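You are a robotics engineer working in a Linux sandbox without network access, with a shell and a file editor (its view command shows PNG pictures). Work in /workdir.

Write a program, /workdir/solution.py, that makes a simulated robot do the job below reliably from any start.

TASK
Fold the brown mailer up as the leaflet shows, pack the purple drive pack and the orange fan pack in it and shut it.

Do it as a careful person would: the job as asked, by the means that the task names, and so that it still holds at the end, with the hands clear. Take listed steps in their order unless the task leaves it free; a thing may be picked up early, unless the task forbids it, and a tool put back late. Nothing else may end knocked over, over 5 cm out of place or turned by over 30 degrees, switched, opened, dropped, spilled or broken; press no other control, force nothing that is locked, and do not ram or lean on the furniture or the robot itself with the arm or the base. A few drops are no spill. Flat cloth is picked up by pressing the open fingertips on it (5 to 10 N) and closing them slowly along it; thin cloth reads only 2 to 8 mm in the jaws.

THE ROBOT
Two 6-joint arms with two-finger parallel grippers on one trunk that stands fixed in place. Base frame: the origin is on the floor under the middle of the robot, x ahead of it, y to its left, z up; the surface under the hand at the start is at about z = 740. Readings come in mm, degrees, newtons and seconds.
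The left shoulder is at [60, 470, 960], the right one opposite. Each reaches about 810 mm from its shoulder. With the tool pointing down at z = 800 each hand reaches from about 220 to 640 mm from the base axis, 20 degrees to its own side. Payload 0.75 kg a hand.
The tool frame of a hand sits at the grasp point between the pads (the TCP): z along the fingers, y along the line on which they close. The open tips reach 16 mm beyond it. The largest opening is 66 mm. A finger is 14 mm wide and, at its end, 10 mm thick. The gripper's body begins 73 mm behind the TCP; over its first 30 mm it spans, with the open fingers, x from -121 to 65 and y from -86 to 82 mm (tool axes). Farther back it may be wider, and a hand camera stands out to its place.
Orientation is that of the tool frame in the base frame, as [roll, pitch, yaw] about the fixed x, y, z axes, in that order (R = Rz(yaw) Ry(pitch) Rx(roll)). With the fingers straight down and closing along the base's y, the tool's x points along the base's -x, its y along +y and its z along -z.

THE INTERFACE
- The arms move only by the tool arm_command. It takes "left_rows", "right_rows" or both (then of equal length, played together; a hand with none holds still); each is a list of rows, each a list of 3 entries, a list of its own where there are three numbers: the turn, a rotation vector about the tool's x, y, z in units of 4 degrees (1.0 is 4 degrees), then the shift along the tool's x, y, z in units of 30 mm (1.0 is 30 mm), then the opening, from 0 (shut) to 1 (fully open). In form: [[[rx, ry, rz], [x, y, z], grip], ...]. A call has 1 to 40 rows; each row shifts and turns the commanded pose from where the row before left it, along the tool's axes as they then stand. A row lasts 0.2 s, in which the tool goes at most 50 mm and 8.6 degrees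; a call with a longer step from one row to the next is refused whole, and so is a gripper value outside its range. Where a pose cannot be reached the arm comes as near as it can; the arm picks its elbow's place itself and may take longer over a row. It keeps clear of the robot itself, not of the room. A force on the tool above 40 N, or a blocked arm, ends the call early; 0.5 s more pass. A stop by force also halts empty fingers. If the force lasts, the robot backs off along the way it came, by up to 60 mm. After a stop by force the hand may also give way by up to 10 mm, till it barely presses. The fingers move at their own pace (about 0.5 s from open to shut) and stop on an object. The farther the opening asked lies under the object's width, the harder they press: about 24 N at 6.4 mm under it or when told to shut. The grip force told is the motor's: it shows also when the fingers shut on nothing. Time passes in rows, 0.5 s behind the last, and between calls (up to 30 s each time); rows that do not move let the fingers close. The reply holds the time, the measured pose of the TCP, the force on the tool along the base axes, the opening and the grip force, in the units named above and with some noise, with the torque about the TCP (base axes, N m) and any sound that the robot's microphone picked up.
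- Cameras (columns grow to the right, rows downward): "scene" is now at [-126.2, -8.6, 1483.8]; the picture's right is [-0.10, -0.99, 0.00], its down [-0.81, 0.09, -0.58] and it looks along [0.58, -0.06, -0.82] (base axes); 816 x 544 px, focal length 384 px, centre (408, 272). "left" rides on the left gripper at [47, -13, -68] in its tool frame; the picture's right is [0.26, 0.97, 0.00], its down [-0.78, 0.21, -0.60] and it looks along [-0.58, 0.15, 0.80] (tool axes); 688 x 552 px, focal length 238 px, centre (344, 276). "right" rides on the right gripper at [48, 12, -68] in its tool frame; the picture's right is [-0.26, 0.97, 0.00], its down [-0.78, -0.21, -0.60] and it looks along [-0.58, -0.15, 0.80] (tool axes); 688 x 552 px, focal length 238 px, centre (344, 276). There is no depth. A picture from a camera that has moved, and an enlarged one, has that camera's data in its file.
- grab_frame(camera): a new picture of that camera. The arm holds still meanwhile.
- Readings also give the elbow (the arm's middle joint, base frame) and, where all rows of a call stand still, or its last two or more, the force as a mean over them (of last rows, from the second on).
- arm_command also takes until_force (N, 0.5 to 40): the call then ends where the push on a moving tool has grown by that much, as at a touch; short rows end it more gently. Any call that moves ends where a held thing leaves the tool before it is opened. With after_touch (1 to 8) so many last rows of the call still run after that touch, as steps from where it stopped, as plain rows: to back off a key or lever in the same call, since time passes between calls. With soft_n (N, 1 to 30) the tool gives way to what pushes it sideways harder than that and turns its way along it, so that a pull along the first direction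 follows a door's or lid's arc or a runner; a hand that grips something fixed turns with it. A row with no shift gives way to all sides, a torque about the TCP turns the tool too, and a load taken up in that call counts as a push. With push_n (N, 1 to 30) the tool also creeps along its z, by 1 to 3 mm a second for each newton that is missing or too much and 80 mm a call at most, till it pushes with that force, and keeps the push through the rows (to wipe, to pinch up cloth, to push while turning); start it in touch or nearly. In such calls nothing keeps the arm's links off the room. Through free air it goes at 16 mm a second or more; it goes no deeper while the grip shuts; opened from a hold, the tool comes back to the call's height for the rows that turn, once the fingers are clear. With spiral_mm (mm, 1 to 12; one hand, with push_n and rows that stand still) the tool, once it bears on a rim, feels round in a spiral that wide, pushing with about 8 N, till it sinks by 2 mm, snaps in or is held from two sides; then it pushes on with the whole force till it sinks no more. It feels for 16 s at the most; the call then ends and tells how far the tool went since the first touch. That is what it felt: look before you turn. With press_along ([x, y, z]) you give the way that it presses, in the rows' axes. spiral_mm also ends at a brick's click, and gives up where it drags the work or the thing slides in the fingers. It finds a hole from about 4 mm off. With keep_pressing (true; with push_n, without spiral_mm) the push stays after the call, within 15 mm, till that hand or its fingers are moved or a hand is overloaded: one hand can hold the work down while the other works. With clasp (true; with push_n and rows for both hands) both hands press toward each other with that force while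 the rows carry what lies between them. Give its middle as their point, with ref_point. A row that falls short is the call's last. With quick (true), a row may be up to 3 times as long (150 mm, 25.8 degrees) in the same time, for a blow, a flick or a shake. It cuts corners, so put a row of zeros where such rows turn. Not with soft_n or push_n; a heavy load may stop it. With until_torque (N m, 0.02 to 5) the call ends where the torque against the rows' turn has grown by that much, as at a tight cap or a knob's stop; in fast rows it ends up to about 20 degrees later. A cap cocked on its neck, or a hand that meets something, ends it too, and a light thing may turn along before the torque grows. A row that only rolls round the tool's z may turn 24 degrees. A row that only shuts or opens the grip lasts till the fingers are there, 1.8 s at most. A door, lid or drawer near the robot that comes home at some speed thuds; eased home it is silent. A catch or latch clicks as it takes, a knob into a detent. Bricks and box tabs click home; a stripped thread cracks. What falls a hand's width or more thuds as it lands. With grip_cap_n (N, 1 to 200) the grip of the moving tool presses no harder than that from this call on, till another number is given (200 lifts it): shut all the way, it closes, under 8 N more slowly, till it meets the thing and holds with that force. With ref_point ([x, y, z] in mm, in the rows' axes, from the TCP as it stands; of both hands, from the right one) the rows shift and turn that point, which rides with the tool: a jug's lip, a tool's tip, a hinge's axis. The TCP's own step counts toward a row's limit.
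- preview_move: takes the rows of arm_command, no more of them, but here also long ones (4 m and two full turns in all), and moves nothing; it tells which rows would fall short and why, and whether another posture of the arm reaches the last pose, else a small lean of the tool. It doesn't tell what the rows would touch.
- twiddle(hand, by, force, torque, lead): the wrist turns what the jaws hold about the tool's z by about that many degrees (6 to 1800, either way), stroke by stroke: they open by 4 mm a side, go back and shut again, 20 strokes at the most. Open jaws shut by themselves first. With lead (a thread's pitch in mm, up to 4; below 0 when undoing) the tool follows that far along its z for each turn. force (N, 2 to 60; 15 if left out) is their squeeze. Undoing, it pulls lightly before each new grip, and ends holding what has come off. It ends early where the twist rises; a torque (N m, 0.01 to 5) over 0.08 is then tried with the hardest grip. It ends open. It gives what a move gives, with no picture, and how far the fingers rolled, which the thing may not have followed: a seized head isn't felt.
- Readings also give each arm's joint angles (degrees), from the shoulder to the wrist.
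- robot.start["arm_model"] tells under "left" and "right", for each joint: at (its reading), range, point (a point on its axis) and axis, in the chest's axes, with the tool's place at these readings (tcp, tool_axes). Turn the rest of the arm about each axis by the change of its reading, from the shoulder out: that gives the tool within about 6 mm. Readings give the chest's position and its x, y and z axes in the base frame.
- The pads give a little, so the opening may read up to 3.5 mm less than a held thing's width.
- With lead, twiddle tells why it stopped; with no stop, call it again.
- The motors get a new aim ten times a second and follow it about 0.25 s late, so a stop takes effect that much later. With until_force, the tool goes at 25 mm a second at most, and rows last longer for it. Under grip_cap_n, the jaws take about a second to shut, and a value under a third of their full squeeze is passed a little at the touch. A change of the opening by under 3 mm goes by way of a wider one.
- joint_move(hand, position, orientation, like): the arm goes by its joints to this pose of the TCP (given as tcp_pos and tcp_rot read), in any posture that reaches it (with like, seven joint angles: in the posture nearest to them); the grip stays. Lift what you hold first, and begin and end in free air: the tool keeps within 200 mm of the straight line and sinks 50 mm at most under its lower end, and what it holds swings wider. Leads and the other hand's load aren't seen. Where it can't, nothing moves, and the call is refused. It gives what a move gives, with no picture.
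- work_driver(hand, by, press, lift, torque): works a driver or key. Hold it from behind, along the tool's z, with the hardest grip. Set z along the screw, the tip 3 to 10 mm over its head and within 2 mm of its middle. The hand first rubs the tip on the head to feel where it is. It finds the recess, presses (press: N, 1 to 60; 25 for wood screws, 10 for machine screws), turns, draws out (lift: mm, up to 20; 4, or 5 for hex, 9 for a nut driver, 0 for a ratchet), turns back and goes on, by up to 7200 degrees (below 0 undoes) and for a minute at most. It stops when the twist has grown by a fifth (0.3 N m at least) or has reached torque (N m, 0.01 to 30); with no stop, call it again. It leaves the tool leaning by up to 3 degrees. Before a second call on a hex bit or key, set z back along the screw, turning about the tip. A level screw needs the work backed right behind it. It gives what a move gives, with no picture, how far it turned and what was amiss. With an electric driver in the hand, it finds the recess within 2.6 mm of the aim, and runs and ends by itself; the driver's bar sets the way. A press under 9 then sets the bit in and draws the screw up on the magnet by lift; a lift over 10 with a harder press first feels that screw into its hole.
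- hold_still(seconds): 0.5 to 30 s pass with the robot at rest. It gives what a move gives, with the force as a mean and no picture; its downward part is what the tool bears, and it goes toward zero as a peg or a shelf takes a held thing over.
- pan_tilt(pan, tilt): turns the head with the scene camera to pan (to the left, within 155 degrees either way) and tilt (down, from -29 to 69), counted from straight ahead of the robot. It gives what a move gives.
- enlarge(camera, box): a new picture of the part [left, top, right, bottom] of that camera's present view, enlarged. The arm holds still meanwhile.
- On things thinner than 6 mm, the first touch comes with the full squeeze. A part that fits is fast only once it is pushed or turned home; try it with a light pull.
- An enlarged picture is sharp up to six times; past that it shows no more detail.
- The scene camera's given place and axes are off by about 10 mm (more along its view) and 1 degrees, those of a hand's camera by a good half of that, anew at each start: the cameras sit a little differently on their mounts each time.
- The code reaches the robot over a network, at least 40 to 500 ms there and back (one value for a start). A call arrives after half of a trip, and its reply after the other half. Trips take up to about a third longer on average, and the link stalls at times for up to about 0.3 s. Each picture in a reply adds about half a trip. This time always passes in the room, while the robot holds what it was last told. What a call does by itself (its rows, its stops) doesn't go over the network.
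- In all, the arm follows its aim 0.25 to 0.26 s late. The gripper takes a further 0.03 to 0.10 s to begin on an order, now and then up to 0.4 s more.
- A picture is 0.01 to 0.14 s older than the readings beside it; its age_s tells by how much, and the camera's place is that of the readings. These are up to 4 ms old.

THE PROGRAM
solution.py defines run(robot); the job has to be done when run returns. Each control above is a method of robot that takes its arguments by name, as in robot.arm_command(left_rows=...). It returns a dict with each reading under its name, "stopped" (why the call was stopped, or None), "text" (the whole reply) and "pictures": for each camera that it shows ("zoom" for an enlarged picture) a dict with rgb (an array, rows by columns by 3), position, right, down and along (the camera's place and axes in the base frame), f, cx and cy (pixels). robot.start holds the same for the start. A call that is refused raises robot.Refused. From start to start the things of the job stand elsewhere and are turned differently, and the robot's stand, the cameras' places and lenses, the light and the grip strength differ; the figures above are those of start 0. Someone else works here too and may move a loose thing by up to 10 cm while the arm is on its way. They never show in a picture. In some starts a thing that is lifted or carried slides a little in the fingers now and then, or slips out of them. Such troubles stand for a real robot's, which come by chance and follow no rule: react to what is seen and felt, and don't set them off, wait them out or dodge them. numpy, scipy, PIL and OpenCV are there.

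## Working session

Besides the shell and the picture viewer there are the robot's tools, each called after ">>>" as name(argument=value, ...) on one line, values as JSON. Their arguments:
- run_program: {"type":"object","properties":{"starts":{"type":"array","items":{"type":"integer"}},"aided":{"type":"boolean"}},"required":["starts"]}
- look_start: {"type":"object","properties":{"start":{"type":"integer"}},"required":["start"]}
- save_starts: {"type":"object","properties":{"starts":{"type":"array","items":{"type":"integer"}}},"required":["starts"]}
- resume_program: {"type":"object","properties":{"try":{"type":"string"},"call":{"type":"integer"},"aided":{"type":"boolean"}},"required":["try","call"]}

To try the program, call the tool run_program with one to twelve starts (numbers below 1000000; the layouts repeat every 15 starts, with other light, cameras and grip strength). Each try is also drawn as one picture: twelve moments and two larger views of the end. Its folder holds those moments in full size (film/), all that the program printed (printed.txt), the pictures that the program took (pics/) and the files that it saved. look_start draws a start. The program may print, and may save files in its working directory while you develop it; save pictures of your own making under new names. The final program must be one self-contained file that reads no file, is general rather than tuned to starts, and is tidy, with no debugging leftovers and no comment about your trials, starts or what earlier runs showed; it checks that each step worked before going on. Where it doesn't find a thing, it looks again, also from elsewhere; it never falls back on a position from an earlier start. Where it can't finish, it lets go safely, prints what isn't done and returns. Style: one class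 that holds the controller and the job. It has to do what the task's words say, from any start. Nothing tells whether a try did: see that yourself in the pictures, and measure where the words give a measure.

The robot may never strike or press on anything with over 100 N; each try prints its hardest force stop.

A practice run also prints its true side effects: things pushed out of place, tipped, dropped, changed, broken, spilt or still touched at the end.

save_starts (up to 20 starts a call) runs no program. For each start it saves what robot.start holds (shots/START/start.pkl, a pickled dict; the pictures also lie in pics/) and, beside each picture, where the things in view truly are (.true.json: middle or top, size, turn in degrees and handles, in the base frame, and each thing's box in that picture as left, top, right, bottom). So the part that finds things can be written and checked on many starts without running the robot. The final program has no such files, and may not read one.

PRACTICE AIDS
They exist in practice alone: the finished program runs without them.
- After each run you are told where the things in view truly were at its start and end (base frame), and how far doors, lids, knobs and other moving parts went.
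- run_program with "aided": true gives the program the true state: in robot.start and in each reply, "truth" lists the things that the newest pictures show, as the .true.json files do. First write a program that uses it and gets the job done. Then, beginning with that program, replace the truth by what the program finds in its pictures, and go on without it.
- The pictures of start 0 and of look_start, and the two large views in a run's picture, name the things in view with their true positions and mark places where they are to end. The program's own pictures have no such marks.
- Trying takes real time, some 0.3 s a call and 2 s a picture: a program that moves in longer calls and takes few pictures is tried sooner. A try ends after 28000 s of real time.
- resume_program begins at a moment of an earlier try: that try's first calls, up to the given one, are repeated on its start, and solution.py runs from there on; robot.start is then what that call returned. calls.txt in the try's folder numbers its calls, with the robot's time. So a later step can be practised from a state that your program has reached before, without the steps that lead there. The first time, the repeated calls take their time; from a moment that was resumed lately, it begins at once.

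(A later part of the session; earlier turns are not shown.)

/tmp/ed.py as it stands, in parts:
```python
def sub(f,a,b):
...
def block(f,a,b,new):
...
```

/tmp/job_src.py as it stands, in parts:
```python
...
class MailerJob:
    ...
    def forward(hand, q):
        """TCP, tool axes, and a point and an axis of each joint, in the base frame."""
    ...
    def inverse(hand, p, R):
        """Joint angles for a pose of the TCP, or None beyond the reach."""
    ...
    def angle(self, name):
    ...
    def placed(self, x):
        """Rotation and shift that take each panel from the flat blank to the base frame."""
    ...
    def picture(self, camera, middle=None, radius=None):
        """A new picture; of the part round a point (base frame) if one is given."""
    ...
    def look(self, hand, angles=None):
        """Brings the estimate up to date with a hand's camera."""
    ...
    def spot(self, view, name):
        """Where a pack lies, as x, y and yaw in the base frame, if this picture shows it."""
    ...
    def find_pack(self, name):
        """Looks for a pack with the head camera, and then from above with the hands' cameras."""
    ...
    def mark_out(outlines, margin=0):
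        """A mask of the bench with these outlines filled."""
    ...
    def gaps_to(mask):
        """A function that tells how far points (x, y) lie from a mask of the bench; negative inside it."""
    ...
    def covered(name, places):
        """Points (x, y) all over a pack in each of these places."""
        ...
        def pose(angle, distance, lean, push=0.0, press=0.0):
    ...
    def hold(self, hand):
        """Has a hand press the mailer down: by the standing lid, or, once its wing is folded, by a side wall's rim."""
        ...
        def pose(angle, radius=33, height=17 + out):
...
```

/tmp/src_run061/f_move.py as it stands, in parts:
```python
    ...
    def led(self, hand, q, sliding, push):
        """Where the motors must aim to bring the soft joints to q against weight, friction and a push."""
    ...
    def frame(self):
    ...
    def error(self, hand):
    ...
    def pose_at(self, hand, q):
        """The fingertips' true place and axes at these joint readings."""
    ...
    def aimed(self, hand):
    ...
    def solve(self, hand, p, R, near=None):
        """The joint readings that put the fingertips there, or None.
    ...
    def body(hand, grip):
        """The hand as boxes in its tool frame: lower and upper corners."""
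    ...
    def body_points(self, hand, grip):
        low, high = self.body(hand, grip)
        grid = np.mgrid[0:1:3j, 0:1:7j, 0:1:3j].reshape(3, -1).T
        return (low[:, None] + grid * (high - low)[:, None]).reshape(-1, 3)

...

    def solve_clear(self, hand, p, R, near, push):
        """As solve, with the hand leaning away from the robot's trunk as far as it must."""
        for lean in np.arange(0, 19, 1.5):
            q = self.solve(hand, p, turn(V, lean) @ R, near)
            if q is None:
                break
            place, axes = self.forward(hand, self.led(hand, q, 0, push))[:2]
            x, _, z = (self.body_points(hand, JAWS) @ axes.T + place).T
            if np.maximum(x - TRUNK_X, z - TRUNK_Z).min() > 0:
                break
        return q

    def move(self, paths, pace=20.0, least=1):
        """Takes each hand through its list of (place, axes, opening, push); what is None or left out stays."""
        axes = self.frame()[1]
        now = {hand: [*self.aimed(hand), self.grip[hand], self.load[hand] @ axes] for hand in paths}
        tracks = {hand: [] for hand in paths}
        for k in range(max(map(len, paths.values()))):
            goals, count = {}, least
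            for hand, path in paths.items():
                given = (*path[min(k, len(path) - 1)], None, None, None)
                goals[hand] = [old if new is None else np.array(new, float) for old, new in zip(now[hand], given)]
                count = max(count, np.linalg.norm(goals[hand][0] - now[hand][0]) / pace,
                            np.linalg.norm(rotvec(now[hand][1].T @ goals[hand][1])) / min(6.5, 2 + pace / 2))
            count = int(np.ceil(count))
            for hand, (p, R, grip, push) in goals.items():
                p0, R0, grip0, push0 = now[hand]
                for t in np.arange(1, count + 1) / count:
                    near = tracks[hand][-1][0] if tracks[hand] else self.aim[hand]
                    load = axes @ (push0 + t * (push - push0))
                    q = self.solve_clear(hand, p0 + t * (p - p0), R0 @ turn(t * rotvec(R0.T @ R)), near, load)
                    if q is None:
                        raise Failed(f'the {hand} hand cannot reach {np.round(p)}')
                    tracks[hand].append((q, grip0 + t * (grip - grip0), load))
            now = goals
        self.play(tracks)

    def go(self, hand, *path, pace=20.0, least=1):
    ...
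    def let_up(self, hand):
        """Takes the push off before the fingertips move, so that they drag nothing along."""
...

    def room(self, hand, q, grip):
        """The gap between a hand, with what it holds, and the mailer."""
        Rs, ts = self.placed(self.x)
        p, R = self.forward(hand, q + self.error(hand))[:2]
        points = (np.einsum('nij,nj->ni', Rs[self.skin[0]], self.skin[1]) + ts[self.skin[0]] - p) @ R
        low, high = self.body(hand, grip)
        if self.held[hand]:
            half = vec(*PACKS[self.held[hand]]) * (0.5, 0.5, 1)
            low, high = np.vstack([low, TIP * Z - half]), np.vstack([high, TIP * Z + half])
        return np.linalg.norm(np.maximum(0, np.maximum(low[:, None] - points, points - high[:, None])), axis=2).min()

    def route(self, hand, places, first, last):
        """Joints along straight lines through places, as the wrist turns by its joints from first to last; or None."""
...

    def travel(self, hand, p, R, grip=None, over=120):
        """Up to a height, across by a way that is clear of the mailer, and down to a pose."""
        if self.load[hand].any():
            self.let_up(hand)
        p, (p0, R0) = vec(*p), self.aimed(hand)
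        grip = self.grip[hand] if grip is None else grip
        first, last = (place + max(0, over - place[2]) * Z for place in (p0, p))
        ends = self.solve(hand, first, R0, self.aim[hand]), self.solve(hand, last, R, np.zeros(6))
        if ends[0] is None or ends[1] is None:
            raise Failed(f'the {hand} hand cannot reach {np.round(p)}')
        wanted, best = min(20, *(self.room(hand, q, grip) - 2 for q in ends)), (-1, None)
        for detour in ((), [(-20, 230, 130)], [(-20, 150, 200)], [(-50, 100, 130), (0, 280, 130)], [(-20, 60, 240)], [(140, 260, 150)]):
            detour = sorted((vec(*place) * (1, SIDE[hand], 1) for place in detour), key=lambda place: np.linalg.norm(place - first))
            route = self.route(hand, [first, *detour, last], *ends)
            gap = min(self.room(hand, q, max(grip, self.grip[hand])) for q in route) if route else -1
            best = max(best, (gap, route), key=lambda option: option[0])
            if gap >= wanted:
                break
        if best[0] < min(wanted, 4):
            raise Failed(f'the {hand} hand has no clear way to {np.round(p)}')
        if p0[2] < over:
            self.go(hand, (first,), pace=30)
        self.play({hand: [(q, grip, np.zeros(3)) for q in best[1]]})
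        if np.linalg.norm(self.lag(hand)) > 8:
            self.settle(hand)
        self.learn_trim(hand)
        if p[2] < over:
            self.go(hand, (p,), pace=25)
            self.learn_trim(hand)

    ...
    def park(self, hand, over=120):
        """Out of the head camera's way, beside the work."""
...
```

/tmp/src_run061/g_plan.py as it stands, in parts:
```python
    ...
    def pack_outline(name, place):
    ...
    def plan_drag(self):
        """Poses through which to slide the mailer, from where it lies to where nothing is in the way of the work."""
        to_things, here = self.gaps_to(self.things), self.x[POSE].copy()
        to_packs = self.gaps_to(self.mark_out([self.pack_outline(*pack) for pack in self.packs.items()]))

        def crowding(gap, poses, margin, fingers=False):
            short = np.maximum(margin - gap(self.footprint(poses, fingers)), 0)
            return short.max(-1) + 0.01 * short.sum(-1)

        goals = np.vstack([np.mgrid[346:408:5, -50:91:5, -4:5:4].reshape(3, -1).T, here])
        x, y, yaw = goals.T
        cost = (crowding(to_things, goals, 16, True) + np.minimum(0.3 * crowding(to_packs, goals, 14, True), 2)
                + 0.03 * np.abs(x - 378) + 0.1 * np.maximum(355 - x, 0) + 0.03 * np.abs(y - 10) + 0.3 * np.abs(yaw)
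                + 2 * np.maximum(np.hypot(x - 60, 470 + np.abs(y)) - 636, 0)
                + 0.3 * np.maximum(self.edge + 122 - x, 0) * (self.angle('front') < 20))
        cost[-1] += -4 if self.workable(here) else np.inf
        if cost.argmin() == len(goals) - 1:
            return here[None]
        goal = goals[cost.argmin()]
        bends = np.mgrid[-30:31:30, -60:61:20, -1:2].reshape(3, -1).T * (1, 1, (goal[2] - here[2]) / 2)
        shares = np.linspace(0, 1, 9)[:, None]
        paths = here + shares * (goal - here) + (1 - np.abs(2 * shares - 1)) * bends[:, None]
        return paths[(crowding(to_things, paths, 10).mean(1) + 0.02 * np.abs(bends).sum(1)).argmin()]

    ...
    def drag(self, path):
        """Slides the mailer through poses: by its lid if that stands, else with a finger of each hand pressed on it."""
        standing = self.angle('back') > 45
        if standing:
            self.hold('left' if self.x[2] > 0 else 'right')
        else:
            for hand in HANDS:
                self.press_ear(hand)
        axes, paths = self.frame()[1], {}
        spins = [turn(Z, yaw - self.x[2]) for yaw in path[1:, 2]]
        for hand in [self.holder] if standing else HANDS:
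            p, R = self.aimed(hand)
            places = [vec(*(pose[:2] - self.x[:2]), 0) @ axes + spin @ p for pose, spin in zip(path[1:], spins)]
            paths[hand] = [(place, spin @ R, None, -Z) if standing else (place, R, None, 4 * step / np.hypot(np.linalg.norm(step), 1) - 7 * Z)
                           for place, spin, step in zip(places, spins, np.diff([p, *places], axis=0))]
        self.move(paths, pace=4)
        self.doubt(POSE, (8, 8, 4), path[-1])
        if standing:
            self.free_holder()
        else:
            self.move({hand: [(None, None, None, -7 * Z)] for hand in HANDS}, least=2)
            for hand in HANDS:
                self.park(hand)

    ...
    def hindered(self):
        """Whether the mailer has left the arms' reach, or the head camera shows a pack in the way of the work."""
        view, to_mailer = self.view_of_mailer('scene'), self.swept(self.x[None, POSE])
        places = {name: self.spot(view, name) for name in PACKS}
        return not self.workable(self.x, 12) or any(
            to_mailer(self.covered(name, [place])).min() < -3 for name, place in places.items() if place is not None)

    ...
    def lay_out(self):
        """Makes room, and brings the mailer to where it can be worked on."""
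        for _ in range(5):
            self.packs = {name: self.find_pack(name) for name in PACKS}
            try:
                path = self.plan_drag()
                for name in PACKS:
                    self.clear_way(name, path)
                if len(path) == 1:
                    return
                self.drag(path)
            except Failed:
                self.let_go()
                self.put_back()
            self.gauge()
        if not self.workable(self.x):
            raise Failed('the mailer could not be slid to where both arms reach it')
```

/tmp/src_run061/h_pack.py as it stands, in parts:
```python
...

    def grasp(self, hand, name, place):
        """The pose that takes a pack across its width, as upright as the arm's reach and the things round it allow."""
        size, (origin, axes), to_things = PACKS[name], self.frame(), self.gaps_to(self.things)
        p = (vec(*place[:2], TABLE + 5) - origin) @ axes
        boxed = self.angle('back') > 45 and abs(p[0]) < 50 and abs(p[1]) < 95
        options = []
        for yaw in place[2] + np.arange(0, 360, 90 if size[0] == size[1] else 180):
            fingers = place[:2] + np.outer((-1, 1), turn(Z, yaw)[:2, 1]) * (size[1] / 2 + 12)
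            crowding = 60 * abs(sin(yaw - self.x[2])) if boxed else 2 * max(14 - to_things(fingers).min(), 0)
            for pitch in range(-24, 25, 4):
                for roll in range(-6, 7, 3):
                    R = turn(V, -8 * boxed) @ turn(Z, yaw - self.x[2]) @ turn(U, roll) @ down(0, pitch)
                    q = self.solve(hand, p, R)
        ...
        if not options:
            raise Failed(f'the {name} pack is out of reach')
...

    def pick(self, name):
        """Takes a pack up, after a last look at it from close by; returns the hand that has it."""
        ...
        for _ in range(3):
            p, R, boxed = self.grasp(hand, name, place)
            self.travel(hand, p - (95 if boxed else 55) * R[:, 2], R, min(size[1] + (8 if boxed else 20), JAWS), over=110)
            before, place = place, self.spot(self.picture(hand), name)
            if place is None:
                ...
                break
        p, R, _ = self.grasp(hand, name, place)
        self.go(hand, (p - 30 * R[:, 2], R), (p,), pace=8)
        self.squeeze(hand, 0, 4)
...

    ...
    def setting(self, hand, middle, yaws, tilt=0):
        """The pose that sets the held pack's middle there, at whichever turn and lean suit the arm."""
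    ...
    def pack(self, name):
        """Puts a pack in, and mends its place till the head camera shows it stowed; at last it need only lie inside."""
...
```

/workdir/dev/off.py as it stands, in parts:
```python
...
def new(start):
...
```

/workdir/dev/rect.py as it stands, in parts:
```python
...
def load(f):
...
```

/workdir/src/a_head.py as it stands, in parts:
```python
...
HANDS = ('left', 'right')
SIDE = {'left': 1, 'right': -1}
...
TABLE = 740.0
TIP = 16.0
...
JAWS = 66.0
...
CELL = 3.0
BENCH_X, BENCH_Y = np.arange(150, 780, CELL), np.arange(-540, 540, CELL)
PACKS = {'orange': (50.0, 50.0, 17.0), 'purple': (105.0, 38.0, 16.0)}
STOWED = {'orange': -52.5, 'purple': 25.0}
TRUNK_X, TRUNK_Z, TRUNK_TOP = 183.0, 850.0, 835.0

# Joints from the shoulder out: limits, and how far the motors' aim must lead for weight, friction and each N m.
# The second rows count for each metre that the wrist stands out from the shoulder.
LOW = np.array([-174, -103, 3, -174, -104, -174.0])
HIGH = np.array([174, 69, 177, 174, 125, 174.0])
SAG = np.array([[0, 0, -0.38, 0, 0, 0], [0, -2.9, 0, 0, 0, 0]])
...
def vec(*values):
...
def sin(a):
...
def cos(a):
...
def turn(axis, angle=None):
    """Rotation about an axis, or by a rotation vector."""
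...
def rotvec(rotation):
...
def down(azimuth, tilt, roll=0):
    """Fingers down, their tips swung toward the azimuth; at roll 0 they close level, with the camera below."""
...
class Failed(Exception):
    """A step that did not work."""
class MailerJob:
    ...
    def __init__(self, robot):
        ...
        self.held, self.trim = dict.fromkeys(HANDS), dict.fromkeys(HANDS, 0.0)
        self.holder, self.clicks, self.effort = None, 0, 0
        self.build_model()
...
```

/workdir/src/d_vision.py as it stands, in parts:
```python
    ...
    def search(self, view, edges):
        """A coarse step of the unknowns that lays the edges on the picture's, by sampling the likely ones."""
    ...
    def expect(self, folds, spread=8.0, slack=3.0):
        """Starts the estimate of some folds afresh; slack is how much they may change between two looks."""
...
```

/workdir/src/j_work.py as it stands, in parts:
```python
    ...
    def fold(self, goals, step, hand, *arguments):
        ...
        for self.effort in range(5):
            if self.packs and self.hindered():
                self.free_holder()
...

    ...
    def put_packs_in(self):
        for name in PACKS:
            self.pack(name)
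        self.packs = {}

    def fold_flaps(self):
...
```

View /tmp/m.png

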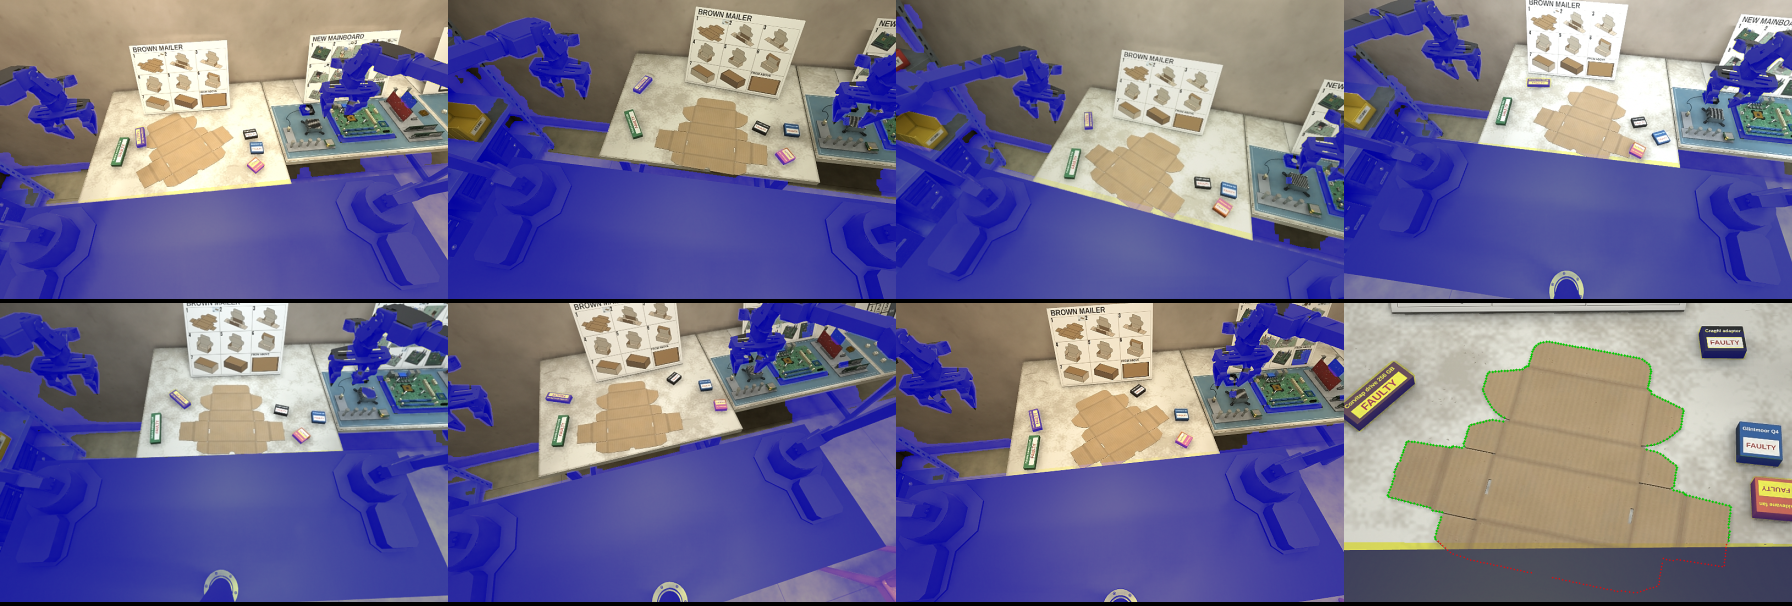

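```bash
cd /workdir; python3 - <<'E'
import sys; sys.path.insert(0,'dev')
from ed import *
# trunk gap as its own helper
block('src/f_move.py',"    def solve_clear(","    def move(",'''    def trunk_gap(self, hand, q):
        """The gap between the open hand and the robot's trunk."""
        place, axes = self.forward(hand, q)[:2]
        x, _, z = (self.body_points(hand, JAWS) @ axes.T + place).T
        return np.maximum(x - TRUNK_X, z - TRUNK_Z).min()

    def solve_clear(self, hand, p, R, near, push):
        """As solve, with the hand leaning away from the robot's trunk as far as it must."""
        for lean in np.arange(0, 19, 1.5):
            q = self.solve(hand, p, turn(V, lean) @ R, near)
            if q is None or self.trunk_gap(hand, self.led(hand, q, 0, push)) > 0:
                break
        return q

''')
block('src/f_move.py',"    def travel(","        if p0[2] < over:",'''    def clear_route(self, hand, places, ends, grip):
        """The first way between two places that keeps off the mailer, the more so the farther from its ends; else the best."""
        gaps = np.array([self.room(hand, q, grip) - 2 for q in ends])
        best = -np.inf, None
        for detour in DETOURS:
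            detour = sorted((vec(*place) * (1, SIDE[hand], 1) for place in detour), key=lambda place: np.linalg.norm(place - places[0]))
            route = self.route(hand, [places[0], *detour, places[1]], *ends)
            if route:
                rooms = np.array([self.room(hand, q, max(grip, self.grip[hand])) for q in route])
                wanted = [min(20, *(gaps + 0.1 * np.linalg.norm(self.pose_at(hand, q)[0] - places, axis=1))) for q in route]
                if rooms.min() >= min(*gaps, 4):
                    best = max(best, ((rooms - wanted).min(), route), key=lambda option: option[0])
                if best[0] >= 0:
                    break
        return best[1]

    def travel(self, hand, p, R, grip=None, over=120):
        """Up to a height, across by a way that is clear of the mailer, and down to a pose."""
        if self.load[hand].any():
            self.let_up(hand)
        p, (p0, R0) = vec(*p), self.aimed(hand)
        grip = self.grip[hand] if grip is None else grip
        first, last = (place + max(0, over - place[2]) * Z for place in (p0, p))
        ends = self.solve(hand, first, R0, self.aim[hand]), self.solve(hand, last, R, np.zeros(6))
        if ends[0] is None or ends[1] is None:
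            raise Failed(f'the {hand} hand cannot reach {np.round(p)}')
        route = self.clear_route(hand, np.array([first, last]), ends, grip)
        if route is None:
            raise Failed(f'the {hand} hand has no clear way to {np.round(p)}')
''')
sub('src/f_move.py',"for q in best[1]]})","for q in route]})")
sub('src/a_head.py',"TRUNK_TOP = 183.0, 850.0, 835.0\n","""TRUNK_TOP = 183.0, 850.0, 835.0

# Places by which the left hand may go round the mailer; the right hand's are their mirror images.
DETOURS = ((), [(-20, 230, 130)], [(-20, 150, 200)], [(-50, 100, 130), (0, 280, 130)], [(-20, 60, 240)], [(140, 260, 150)],
           [(150, 290, 130), (-30, 250, 130)])
""")
block('src/h_pack.py',"    def grasp(","    def pick(",'''    def tightness(self, hand, p, R, opening):
        """How much room a hand lacks, at the trunk and the mailer, on its way down to a grasp."""
        poses = [self.solve(hand, place, R, np.zeros(6)) for place in (p, p - 30 * R[:, 2], p - 60 * R[:, 2], p - 90 * R[:, 2], p - 55 * R[:, 2] + 55 * Z)]
        if any(q is None for q in poses):
            return 100
        return max(0, 10 - self.trunk_gap(hand, poses[0]), *(22 - self.room(hand, q, opening) for q in poses))

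    def grasp(self, hand, name, place):
        """The pose that takes a pack across its width, as upright as the arm's reach and the things round it allow."""
        size, (origin, axes), to_things = PACKS[name], self.frame(), self.gaps_to(self.things)
        middle = (vec(*place[:2], TABLE) - origin) @ axes
        boxed = self.angle('back') > 45 and abs(middle[0]) < 50 and abs(middle[1]) < 95
        opening, options, best = min(size[1] + (8 if boxed else 20), JAWS), [], (np.inf,)
        for yaw in place[2] + np.arange(0, 360, 90 if size[0] == size[1] else 180):
            fingers = place[:2] + np.outer((-1, 1), turn(Z, yaw)[:2, 1]) * (size[1] / 2 + 12)
            crowding = 60 * abs(sin(yaw - self.x[2])) if boxed else 2 * max(14 - to_things(fingers).min(), 0)
            for pitch in range(-40, 41, 4):
                for roll in range(-6, 7, 3):
                    R = turn(V, -8 * boxed) @ turn(Z, yaw - self.x[2]) @ turn(U, roll) @ down(0, pitch)
                    p = middle + (3 + 2 * boxed + 7 * abs(R[2, 0]) + (size[1] / 2 + 10) * abs(R[2, 1])) * Z
                    q = self.solve(hand, p, R)
                    if q is not None and min((q - LOW).min(), (HIGH - q).min()) > 3 and q[2] > 20:
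                        options.append((crowding + abs(pitch) + 3 * abs(roll) + abs(q[5]) / 60 + abs(q[5] - self.aim[hand][5]) / 60, p, R))
        if not options:
            raise Failed(f'the {name} pack is out of reach')
        for cost, p, R in sorted(options, key=lambda option: option[0]):
            if cost < best[0]:
                best = min(best, (cost + (0 if boxed else 4 * self.tightness(hand, p, R, opening)), p, R), key=lambda option: option[0])
        return *best[1:], opening, 95 if boxed else 55

''')
sub('src/h_pack.py','''            p, R, boxed = self.grasp(hand, name, place)
            self.travel(hand, p - (95 if boxed else 55) * R[:, 2], R, min(size[1] + (8 if boxed else 20), JAWS), over=110)
''','''            p, R, opening, distance = self.grasp(hand, name, place)
            self.travel(hand, p - distance * R[:, 2], R, opening, over=110)
''')
sub('src/h_pack.py',"        p, R, _ = self.grasp(hand, name, place)\n","        p, R = self.grasp(hand, name, place)[:2]\n")
E
cat > /tmp/mc.py <<'E'
exec(open('/workdir/dev/off.py').read())
import json,multiprocessing as mp
S=pickle.load(open('/workdir/shots/8/start.pkl','rb'))
BOX={0:(352,90,-4),1:(362,-36,0),2:(367,58,0),3:(396,-36,-4),4:(355,50,0),5:(356,82,-5),6:(385,30,0),7:(395,-18,-2),8:(380,-30,-4),9:(388,30,-2),10:(393,10,0),11:(351,-14,2),12:(377,12,0),13:(356,-52,-4),14:(350,34,-2)}
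def setup(s):
    T={}
    for f in glob.glob(f'/workdir/shots/{s}/pics/*.true.json'):
        for t in json.load(open(f))['things']:
            if 'pack' in t['name'] and 'centre' in t: T[t['name'].split()[0]]=t
    j=new(S); j.x[:3]=BOX[s]
    for h in HANDS: j.expect({f'{h} {k}':90 for k in('outer','top','inner','front ear','back ear')},.5,0); j.aim[h]=j.inverse(h,vec(330,390*SIDE[h],996),down(0,0))
    j.expect({'front':87,'back':89,'lid':-20},3)
    o=[vec((1,1),(1,-1),(-1,-1),(-1,1))*t['size'][:2]/2@turn(Z,t['yaw'])[:2,:2].T+t['centre'][:2] for n,t in T.items() if n not in PACKS]
    j.things=j.mark_out(o); j.beyond=np.zeros_like(j.things); j.beyond[:,BENCH_X<215]=1; j.beyond[np.ix_(np.abs(BENCH_Y)<190,BENCH_X>620)]=1; j.edge=215
    j.packs={n:vec(*T[n]['centre'][:2],T[n]['yaw']) for n in PACKS}
    return j
def one(a):
    s,name,k=a; j=setup(s); r=np.random.default_rng(1000*s+k); pl=j.packs[name].copy()
    if k: t=r.uniform(0,360); pl[:2]+=r.uniform(60,95)*vec(cos(t),sin(t))
    pts=j.covered(name,[pl])[0]; loc=(pts-j.x[:2])@turn(Z,j.x[2])[:2,:2]
    if j.gaps_to(j.things|j.beyond)(pts).min()<8 or pts[:,0].min()<195 or (np.maximum(np.abs(loc[:,0])-50,np.abs(loc[:,1])-97)).min()<20: return
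    h='left' if pl[1]>0 else 'right'; j.packs[name]=pl; t0=time.time()
    try: p,R,op,d=j.grasp(h,name,pl)
    except Failed as e: return s,name,k,pl.round(),str(e)
    dt=time.time()-t0; tight=j.tightness(h,p,R,op); pitch=-np.degrees(np.arcsin(R[2,0])); log=[]
    def play(tr):
        for q,g,F in tr[h]: log.append((j.room(h,q,g),j.trunk_gap(h,q)))
        j.aim[h],j.grip[h]=q,g
    j.play=play; j.lag=lambda h:np.zeros(3); j.learn_trim=lambda h:0; e=''
    try:
        j.travel(h,p-d*R[:,2],R,op,110); j.go(h,(p,)); j.held[h]=name; j.grip[h]=PACKS[name][1]; j.seat=vec(0,TIP+5,pitch); j.go(h,(p-90*R[:,2],)); n=len(log)
        if abs(pitch)<=(10 if name=='orange' else 26):
            p2,R2=j.setting(h,vec(5,30 if name=='purple' else -26,12),(90,-90) if name=='purple' else (180,),8); j.travel(h,p2-105*R2[:,2],R2,over=115); e=f'carry {np.min(log[n:],0)[0]:.0f} end {log[-1][0]:.0f} n{len(log)-n}'
        else: e='REGRASP'
    except Failed as x: e='FAIL '+str(x)
    return s,name,k,pl.round(),f'pitch {pitch:.0f} roll {np.degrees(np.arcsin(R[2,1])):.0f} tight {tight:.0f} min {np.min(log,0).round() if log else 0} {dt:.1f}s',e
if __name__=='__main__':
  with mp.Pool(8) as P: res=[r for r in P.map(one,[(s,n,k) for s in range(15) for n in PACKS for k in range(13)]) if r]
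  pickle.dump(res,open('/tmp/res.pkl','wb')); print(len(res))
  for r in res:
    if r[2]==0: print(*r)
E
nproc; time OMP_NUM_THREADS=1 python3 /tmp/mc.py
```

```text
2
291
0 orange 0 [ 310. -160.  126.] pitch 0 roll 0 tight 0 min [28. 58.] 1.7s carry 42 end 47 n35
0 purple 0 [ 505.  321. -168.] pitch 0 roll 0 tight 0 min [37. 88.] 0.9s carry 37 end 46 n18
1 orange 0 [ 300. -320. -124.] pitch 0 roll 0 tight 0 min [43. 36.] 1.7s carry 43 end 48 n28
1 purple 0 [476. 219.  -8.] pitch 0 roll 0 tight 0 min [41. 88.] 0.9s carry 41 end 46 n17
2 orange 0 [ 324. -240.  175.] pitch 0 roll 0 tight 0 min [42. 77.] 1.6s carry 42 end 48 n39
2 purple 0 [ 562.  411. -141.] pitch 0 roll 0 tight 0 min [37. 88.] 0.7s carry 37 end 46 n21
3 orange 0 [ 354. -324.   33.] pitch 0 roll 0 tight 0 min [42. 93.] 1.6s carry 42 end 48 n29
3 purple 0 [660. 277. 158.] pitch 12 roll 0 tight 0 min [ 33. 109.] 0.6s carry 33 end 33 n17
4 orange 0 [ 280. -191.  160.] pitch 0 roll 0 tight 0 min [43. 13.] 1.6s carry 43 end 48 n29
4 purple 0 [ 455.  234. -167.] pitch 8 roll 0 tight 0 min [22. 82.] 1.5s carry 22 end 37 n24
5 orange 0 [ 306. -236. -116.] pitch 0 roll 0 tight 0 min [43. 39.] 1.0s carry 43 end 48 n35
5 purple 0 [ 586.  373. -157.] pitch 0 roll 0 tight 0 min [38. 88.] 0.5s carry 38 end 46 n24
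6 orange 0 [ 273. -220.   67.] pitch 0 roll 0 tight 0 min [43. 31.] 1.1s carry 43 end 48 n40
6 purple 0 [576. 233. -84.] pitch 0 roll 0 tight 0 min [28. 97.] 0.7s carry 28 end 46 n17
7 orange 0 [ 345. -281.   27.] pitch 0 roll 0 tight 0 min [42. 92.] 1.6s carry 42 end 48 n30
7 purple 0 [572. 236.  92.] pitch 0 roll 0 tight 0 min [ 46. 109.] 0.5s carry 46 end 46 n16
8 orange 0 [ 293. -331.   34.] pitch 0 roll 0 tight 0 min [43. 42.] 1.5s carry 43 end 48 n31
8 purple 0 [498. 160.  42.] pitch -12 roll 0 tight 0 min [26. 98.] 2.3s carry 27 end 33 n22
9 orange 0 [ 352. -252.  -55.] pitch 0 roll 0 tight 0 min [42. 93.] 1.3s carry 42 end 48 n32
9 purple 0 [608. 269. 136.] pitch 0 roll 0 tight 0 min [ 46. 102.] 0.6s carry 46 end 46 n18
10 orange 0 [ 399. -386.   79.] pitch 0 roll 0 tight 0 min [ 35. 104.] 1.3s carry 35 end 48 n36
10 purple 0 [620. 278.  66.] pitch 0 roll -3 tight 0 min [ 35. 102.] 0.6s carry 35 end 46 n27
11 orange 0 [ 295. -309.  138.] pitch 0 roll 0 tight 0 min [43. 34.] 1.1s carry 43 end 48 n29
11 purple 0 [462. 273.  13.] pitch 0 roll 0 tight 0 min [37. 77.] 0.7s carry 37 end 46 n19
12 orange 0 [ 387. -316.   93.] pitch 0 roll 0 tight 0 min [ 34. 102.] 1.2s carry 34 end 48 n34
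12 purple 0 [597. 283. 131.] pitch 0 roll 0 tight 0 min [46. 90.] 0.7s carry 46 end 46 n17
13 orange 0 [ 286. -350.   83.] pitch 0 roll 0 tight 0 min [42. 39.] 1.8s carry 42 end 48 n34
13 purple 0 [450. 155. -42.] pitch 4 roll 0 tight 1 min [21. 86.] 1.0s carry 36 end 42 n13
14 orange 0 [ 272. -300.  -11.] pitch 0 roll 0 tight 0 min [42. 26.] 1.2s carry 42 end 48 n40
14 purple 0 [486. 275. -27.] pitch 0 roll 0 tight 0 min [44. 84.] 0.7s carry 44 end 46 n14/tmp/job_src.py:1029: RuntimeWarning: overflow encountered in multiply
  return CELL * cv2.distanceTransform(1 - mask, cv2.DIST_L2, 3) <= margin
/tmp/job_src.py:1029: RuntimeWarning: overflow encountered in multiply
  return CELL * cv2.distanceTransform(1 - mask, cv2.DIST_L2, 3) <= margin
/tmp/job_src.py:1029: RuntimeWarning: overflow encountered in multiply
  return CELL * cv2.distanceTransform(1 - mask, cv2.DIST_L2, 3) <= margin

real	2m44.847s
user	4m24.574s
sys	0m50.567s
```

```bash
cd /workdir; python3 - <<'E'
import pickle,re
res=[r for r in pickle.load(open('/tmp/res.pkl','rb')) if r[2]]
bad=[r for r in res if len(r)<6 or 'carry' not in r[5] or int(re.search(r'tight (\d+)',r[4])[1])>8]
print(len(res),len(bad))
for r in bad: print(r[0],r[1],r[3],*[k.replace(' roll 0','') for k in r[4:]])
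E
```

```text
261 12
0 orange [310. -67. 126.] pitch 20 tight 1 min [21. 20.] 12.1s REGRASP
3 purple [744. 312. 158.] pitch 36 tight 0 min [222. 147.] 0.3s REGRASP
3 purple [737. 330. 158.] pitch 32 tight 0 min [234. 148.] 0.4s REGRASP
3 purple [729. 292. 158.] pitch 32 tight 0 min [203. 148.] 0.3s REGRASP
6 purple [533. 172. -84.] pitch 28 tight 0 min [ 23. 142.] 8.3s REGRASP
8 purple [561. 106.  42.] pitch 12 roll -6 tight 22 min [ 0. 91.] 1.0s carry 3 end 33 n29
10 purple [674. 343.  66.] the purple pack is out of reach
10 purple [663. 322.  66.] the purple pack is out of reach
10 purple [676. 314.  66.] the purple pack is out of reach
13 purple [514. 109. -42.] pitch 0 roll -6 tight 14 min [ 8. 88.] 8.7s carry 22 end 46 n15
14 purple [443. 221. -27.] pitch -36 tight 0 min [24. 35.] 2.4s REGRASP
14 purple [451. 208. -27.] pitch -28 tight 10 min [  7. 143.] 3.8s REGRASP
```

```bash
cd /workdir; python3 - <<'E'
import sys; sys.path.insert(0,'dev')
from ed import *
sub('src/g_plan.py',"return CELL * cv2.distanceTransform(1 - mask, cv2.DIST_L2, 3) <= margin","return cv2.distanceTransform(1 - mask, cv2.DIST_L2, 3) <= margin / CELL")
block('src/f_move.py',"    def room(","        low, high = self.body(hand, grip)\n        if self.held",'''    def cloud(self):
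        """Points all over the mailer, in the base frame."""
        Rs, ts = self.placed(self.x)
        return np.einsum('nij,nj->ni', Rs[self.skin[0]], self.skin[1]) + ts[self.skin[0]]

    def room(self, hand, q, grip, cloud):
        """The gap between a hand, with what it holds, and some points."""
        p, R = self.forward(hand, q + self.error(hand))[:2]
        points = (cloud - p) @ R
''')
sub('src/f_move.py',"points - high[:, None])), axis=2).min()\n\n    def route","points - high[:, None])), axis=2).min(initial=np.inf)\n\n    def route")
sub('src/f_move.py',"""        gaps = np.array([self.room(hand, q, grip) - 2 for q in ends])
        best = -np.inf, None
""","""        cloud, best = self.cloud(), (-np.inf, None)
        gaps = np.array([self.room(hand, q, grip, cloud) - 2 for q in ends])
""")
sub('src/f_move.py',"self.room(hand, q, max(grip, self.grip[hand])) for","self.room(hand, q, max(grip, self.grip[hand]), cloud) for")
block('src/h_pack.py',"    def tightness(","        self.go(hand, (p - 30 * R[:, 2], R), (p,), pace=8)",'''    def roomiest(self, hand, options, opening):
        """Of options (cost, place, axes), the best one in which the hand comes down clear of the trunk and the mailer; or None."""
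        cloud, best = self.cloud(), (np.inf, None)
        cloud = cloud[cloud[:, 2] > TABLE + 10]
        for cost, p, R in sorted(options, key=lambda option: option[0]):
            if cost >= best[0]:
                break
            above = p - 55 * R[:, 2]
            way = [self.solve(hand, place, R, np.zeros(6)) for place in (p, (p + above) / 2, above, p - 90 * R[:, 2], vec(*above[:2], 110))]
            if all(q is not None for q in way):
                lack = max(0, 10 - self.trunk_gap(hand, way[0]), *(22 - self.room(hand, q, opening, cloud) for q in way))
                if lack < 8 and cost + 4 * lack < best[0]:
                    best = cost + 4 * lack, (p, R)
        return best[1]

    def at_ease(self, hand, p, R):
        """What a pose costs in turns of the wrist; infinite near the end of a joint's range."""
        q = self.solve(hand, p, R)
        if q is None or min((q - LOW).min(), (HIGH - q).min()) < 3 or q[2] < 20:
            return np.inf
        return (abs(q[5]) + abs(q[5] - self.aim[hand][5])) / 60

    def grasp(self, hand, name):
        """How to take a pack across its width, as upright as the reach and the things round it allow; or None.

        Gives the pose, the opening and the distance from which to take a last look.
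        """
        size, place, (origin, axes), to_things = PACKS[name], self.packs[name], self.frame(), self.gaps_to(self.things)
        middle, square, options = (vec(*place[:2], TABLE) - origin) @ axes, size[0] == size[1], []
        boxed = self.angle('back') > 45 and abs(middle[0]) < 50 and abs(middle[1]) < 95
        for yaw in place[2] + np.arange(0, 360, 90 if square else 180):
            fingers = place[:2] + np.outer((-1, 1), turn(Z, yaw)[:2, 1]) * (size[1] / 2 + 12)
            crowding = 60 * abs(sin(yaw - self.x[2])) if boxed else 2 * max(14 - to_things(fingers).min(), 0)
            for pitch in range(-8, 9, 4) if square else range(-24, 25, 4):
                for roll in range(-6, 7, 3):
                    R = turn(V, -8 * boxed) @ turn(Z, yaw - self.x[2]) @ turn(U, roll) @ down(0, pitch)
                    p = middle + (3 + 2 * boxed + 7 * abs(R[2, 0]) + (size[1] / 2 + 10) * abs(R[2, 1])) * Z
                    options.append((crowding + abs(pitch) + 3 * abs(roll) + self.at_ease(hand, p, R), p, R))
        if boxed:
            return *min(options, key=lambda option: option[0])[1:], size[1] + 8, 95
        opening = min(size[1] + 20, JAWS)
        pose = self.roomiest(hand, options, opening)
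        return pose and (*pose, opening, 55)

    def nudge(self, hand, name):
        """Slides a pack that cannot be grasped where it lies to more room, with the fingertips pressed on it."""
        here, (origin, axes), mailer = self.packs[name], self.frame(), self.mark_out(self.cloud()[:, None, :2], 5)
        to_mailer, to_things = self.gaps_to(mailer), self.gaps_to(self.things | self.beyond | mailer)
        steps = np.mgrid[-100:101:10, -100:101:10, 0:1].reshape(3, -1).T
        x, y, _ = (here + steps).T
        cost = (sum(np.maximum(15 - to_things(self.covered(name, here + share * steps)), 0).max(1) for share in (0.3, 0.6, 1))
                + 0.5 * np.maximum(100 - to_mailer(np.c_[x, y]), 0) + 0.5 * np.maximum(300 - x, 0)
                + 0.5 * np.maximum(np.hypot(x - 60, y - 470 * SIDE[hand]) - 560, 0) + 0.05 * np.linalg.norm(steps, axis=1))
        step, top = steps[cost.argmin()] @ axes, (vec(*here[:2], TABLE + PACKS[name][2] + 3) - origin) @ axes
        leans = [(tilt, down(azimuth, tilt, roll)) for tilt in (0, 15, 30, 45) for azimuth in range(0, 360, 30) for roll in (0, 180)]
        pose = self.roomiest(hand, [(tilt + self.at_ease(hand, top, R) + self.at_ease(hand, top + step, R), top, R) for tilt, R in leans], 0)
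        if pose is None:
            raise Failed(f'the {name} pack is out of reach')
        self.travel(hand, top - 55 * pose[1][:, 2], pose[1], 0, over=110)
        self.go(hand, (top + 8 * Z,), pace=8)
        self.go(hand, (top, None, None, -6 * Z), least=4)
        self.go(hand, (top + step,), pace=4)
        self.park(hand)

    def pick(self, name):
        """Takes a pack up, after a last look at it from close by; returns the hand that has it."""
        size, sure = PACKS[name], False
        hand = 'left' if self.packs[name][1] > 0 else 'right'
        for _ in range(6):
            grasp = self.grasp(hand, name)
            if grasp is None:
                self.nudge(hand, name)
                self.packs[name], sure = self.find_pack(name), False
                continue
            p, R, opening, distance = grasp
            if sure and np.linalg.norm(rotvec(self.aimed(hand)[1].T @ R)) < 30:
                break
            self.travel(hand, p - distance * R[:, 2], R, opening, over=110)
            place = self.spot(self.picture(hand), name)
            if place is None:
                raise Failed(f'the {name} pack was not where it had been')
            self.packs[name], sure = place, np.linalg.norm(place[:2] - self.packs[name][:2]) < 12
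        else:
            raise Failed(f'the {name} pack could not be reached')
''')
# loose packs and recentring
sub('src/b_kin.py' if False else 'src/a_head.py',"self.holder, self.clicks, self.effort = None, 0, 0","self.loose, self.holder, self.clicks, self.effort = list(PACKS), None, 0, 0")
sub('src/g_plan.py',"self.mark_out([self.pack_outline(*pack) for pack in self.packs.items()]))\n","self.mark_out([self.pack_outline(name, self.packs[name]) for name in self.loose]))\n")
sub('src/g_plan.py',"places = {name: self.spot(view, name) for name in PACKS}","places = {name: self.spot(view, name) for name in self.loose}")
sub('src/g_plan.py',"""            self.packs = {name: self.find_pack(name) for name in PACKS}
            try:
                path = self.plan_drag()
                for name in PACKS:
""","""            self.packs.update({name: self.find_pack(name) for name in self.loose})
            try:
                path = self.plan_drag()
                for name in self.loose:
""")
sub('src/g_plan.py',"            self.hold('left' if self.x[2] > 0 else 'right')\n","            self.hold(min(HANDS, key=lambda hand: (self.angle(hand + ' wing') > 45, -SIDE[hand] * self.x[2])))\n")
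sub('src/j_work.py',"if self.packs and self.hindered():","if self.hindered():")
sub('src/j_work.py',"""            self.pack(name)
        self.packs = {}
""","""            self.pack(name)
        self.loose = []
""")
E
grep -n "def hindered" -A8 src/g_plan.py; sed -n 1,85p src/j_work.py
```

```text
136:    def hindered(self):
137-        """Whether the mailer has left the arms' reach, or the head camera shows a pack in the way of the work."""
138-        view, to_mailer = self.view_of_mailer('scene'), self.swept(self.x[None, POSE])
139-        places = {name: self.spot(view, name) for name in self.loose}
140-        return not self.workable(self.x, 12) or any(
141-            to_mailer(self.covered(name, [place])).min() < -3 for name, place in places.items() if place is not None)
142-
143-    def clear_way(self, name, path):
144-        """Sets a pack aside if it lies on the mailer, in its way or where the fingers will need room."""

    # ---------------------------------------------------------------- the job

    def fold(self, goals, step, hand, *arguments):
        """Repeats a step until the head camera shows each of its folds within its range."""
        for self.effort in range(5):
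            if self.hindered():
                self.free_holder()
                self.lay_out()
            try:
                step(hand, *arguments)
                self.park(hand)
                self.gauge(goals)
                if all(low <= self.angle(name) <= high for name, (low, high) in goals.items()):
                    return
            except Failed:
                self.let_go()
                self.gauge(goals)
        raise Failed(', '.join(f'the {name} fold stands at {self.angle(name):.0f} degrees' for name in goals))

    def hands(self):
        """The hand on whose side the mailer lies, and the other one."""
        return HANDS if self.x[1] > 0 else HANDS[::-1]

    def get_ready(self):
        self.survey()
        self.lay_out()

    def raise_walls(self):
        self.fold({'front': (74, 105)}, self.raise_front, self.hands()[1])
        self.fold({'back': (72, 105), 'lid': (-45, 10)}, self.raise_back, self.hands()[0])

    def fold_ears(self):
        for hand in HANDS[::-1]:
            for wall in ('back', 'front'):
                self.fold({f'{hand} {wall} ear': (68, 120)}, self.fold_ear, hand, wall)

    def fold_sides(self):
        for hand in HANDS:
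            walls = [f'{hand} {name}' for name in ('outer', 'top', 'inner')]
            self.fold(dict(zip(walls, ((84, 96), (40, 96), (40, 115)))), self.fold_side, hand, walls)
            self.expect(dict.fromkeys(walls, 90), 0.5, 0)
        self.free_holder()
        self.gauge()

    def put_packs_in(self):
        for name in PACKS:
            self.pack(name)
        self.loose = []

    def fold_flaps(self):
        near, far = self.hands()
        self.fold({'tuck': (55, 100)}, self.crease_tuck, far)
        self.fold({far + ' wing': (84, 110)}, self.fold_wing, far)
        self.fold({near + ' wing': (84, 110)}, self.fold_wing, near)

    def shut(self):
        hand = OTHER[self.holder] if self.holder else self.hands()[0]
        for _ in range(7):
            try:
                if self.lid_angle() > 22:
                    self.watch_lid(hand)
                if self.lid_angle() > 82:
                    self.park(hand)
                    return self.free_holder()
                self.hold(OTHER[hand])
                (self.tuck_in if self.lid_angle() > 22 else self.lower_lid)(hand)
            except Failed:
                self.let_go()
                self.expect({'lid': min(self.angle('lid'), 40), 'tuck': min(self.angle('tuck'), 70)}, 5, 2)
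                self.gauge()
        raise Failed('the lid does not stay shut')

    def work(self):
        stages = {'laying out the blank': self.get_ready, 'raising the front and back walls': self.raise_walls,
                  'folding in the ears': self.fold_ears, 'latching the side walls': self.fold_sides,
                  'packing': self.put_packs_in, 'folding the wings and the tuck': self.fold_flaps, 'shutting the lid': self.shut}
        for k, stage in enumerate(stages.values()):
            try:
                stage()
            except Failed as failure:
                self.let_go()
                self.put_back()
                print(f'Not done: {"; ".join(list(stages)[k:])}. Stopped because {failure}.')
                return
```

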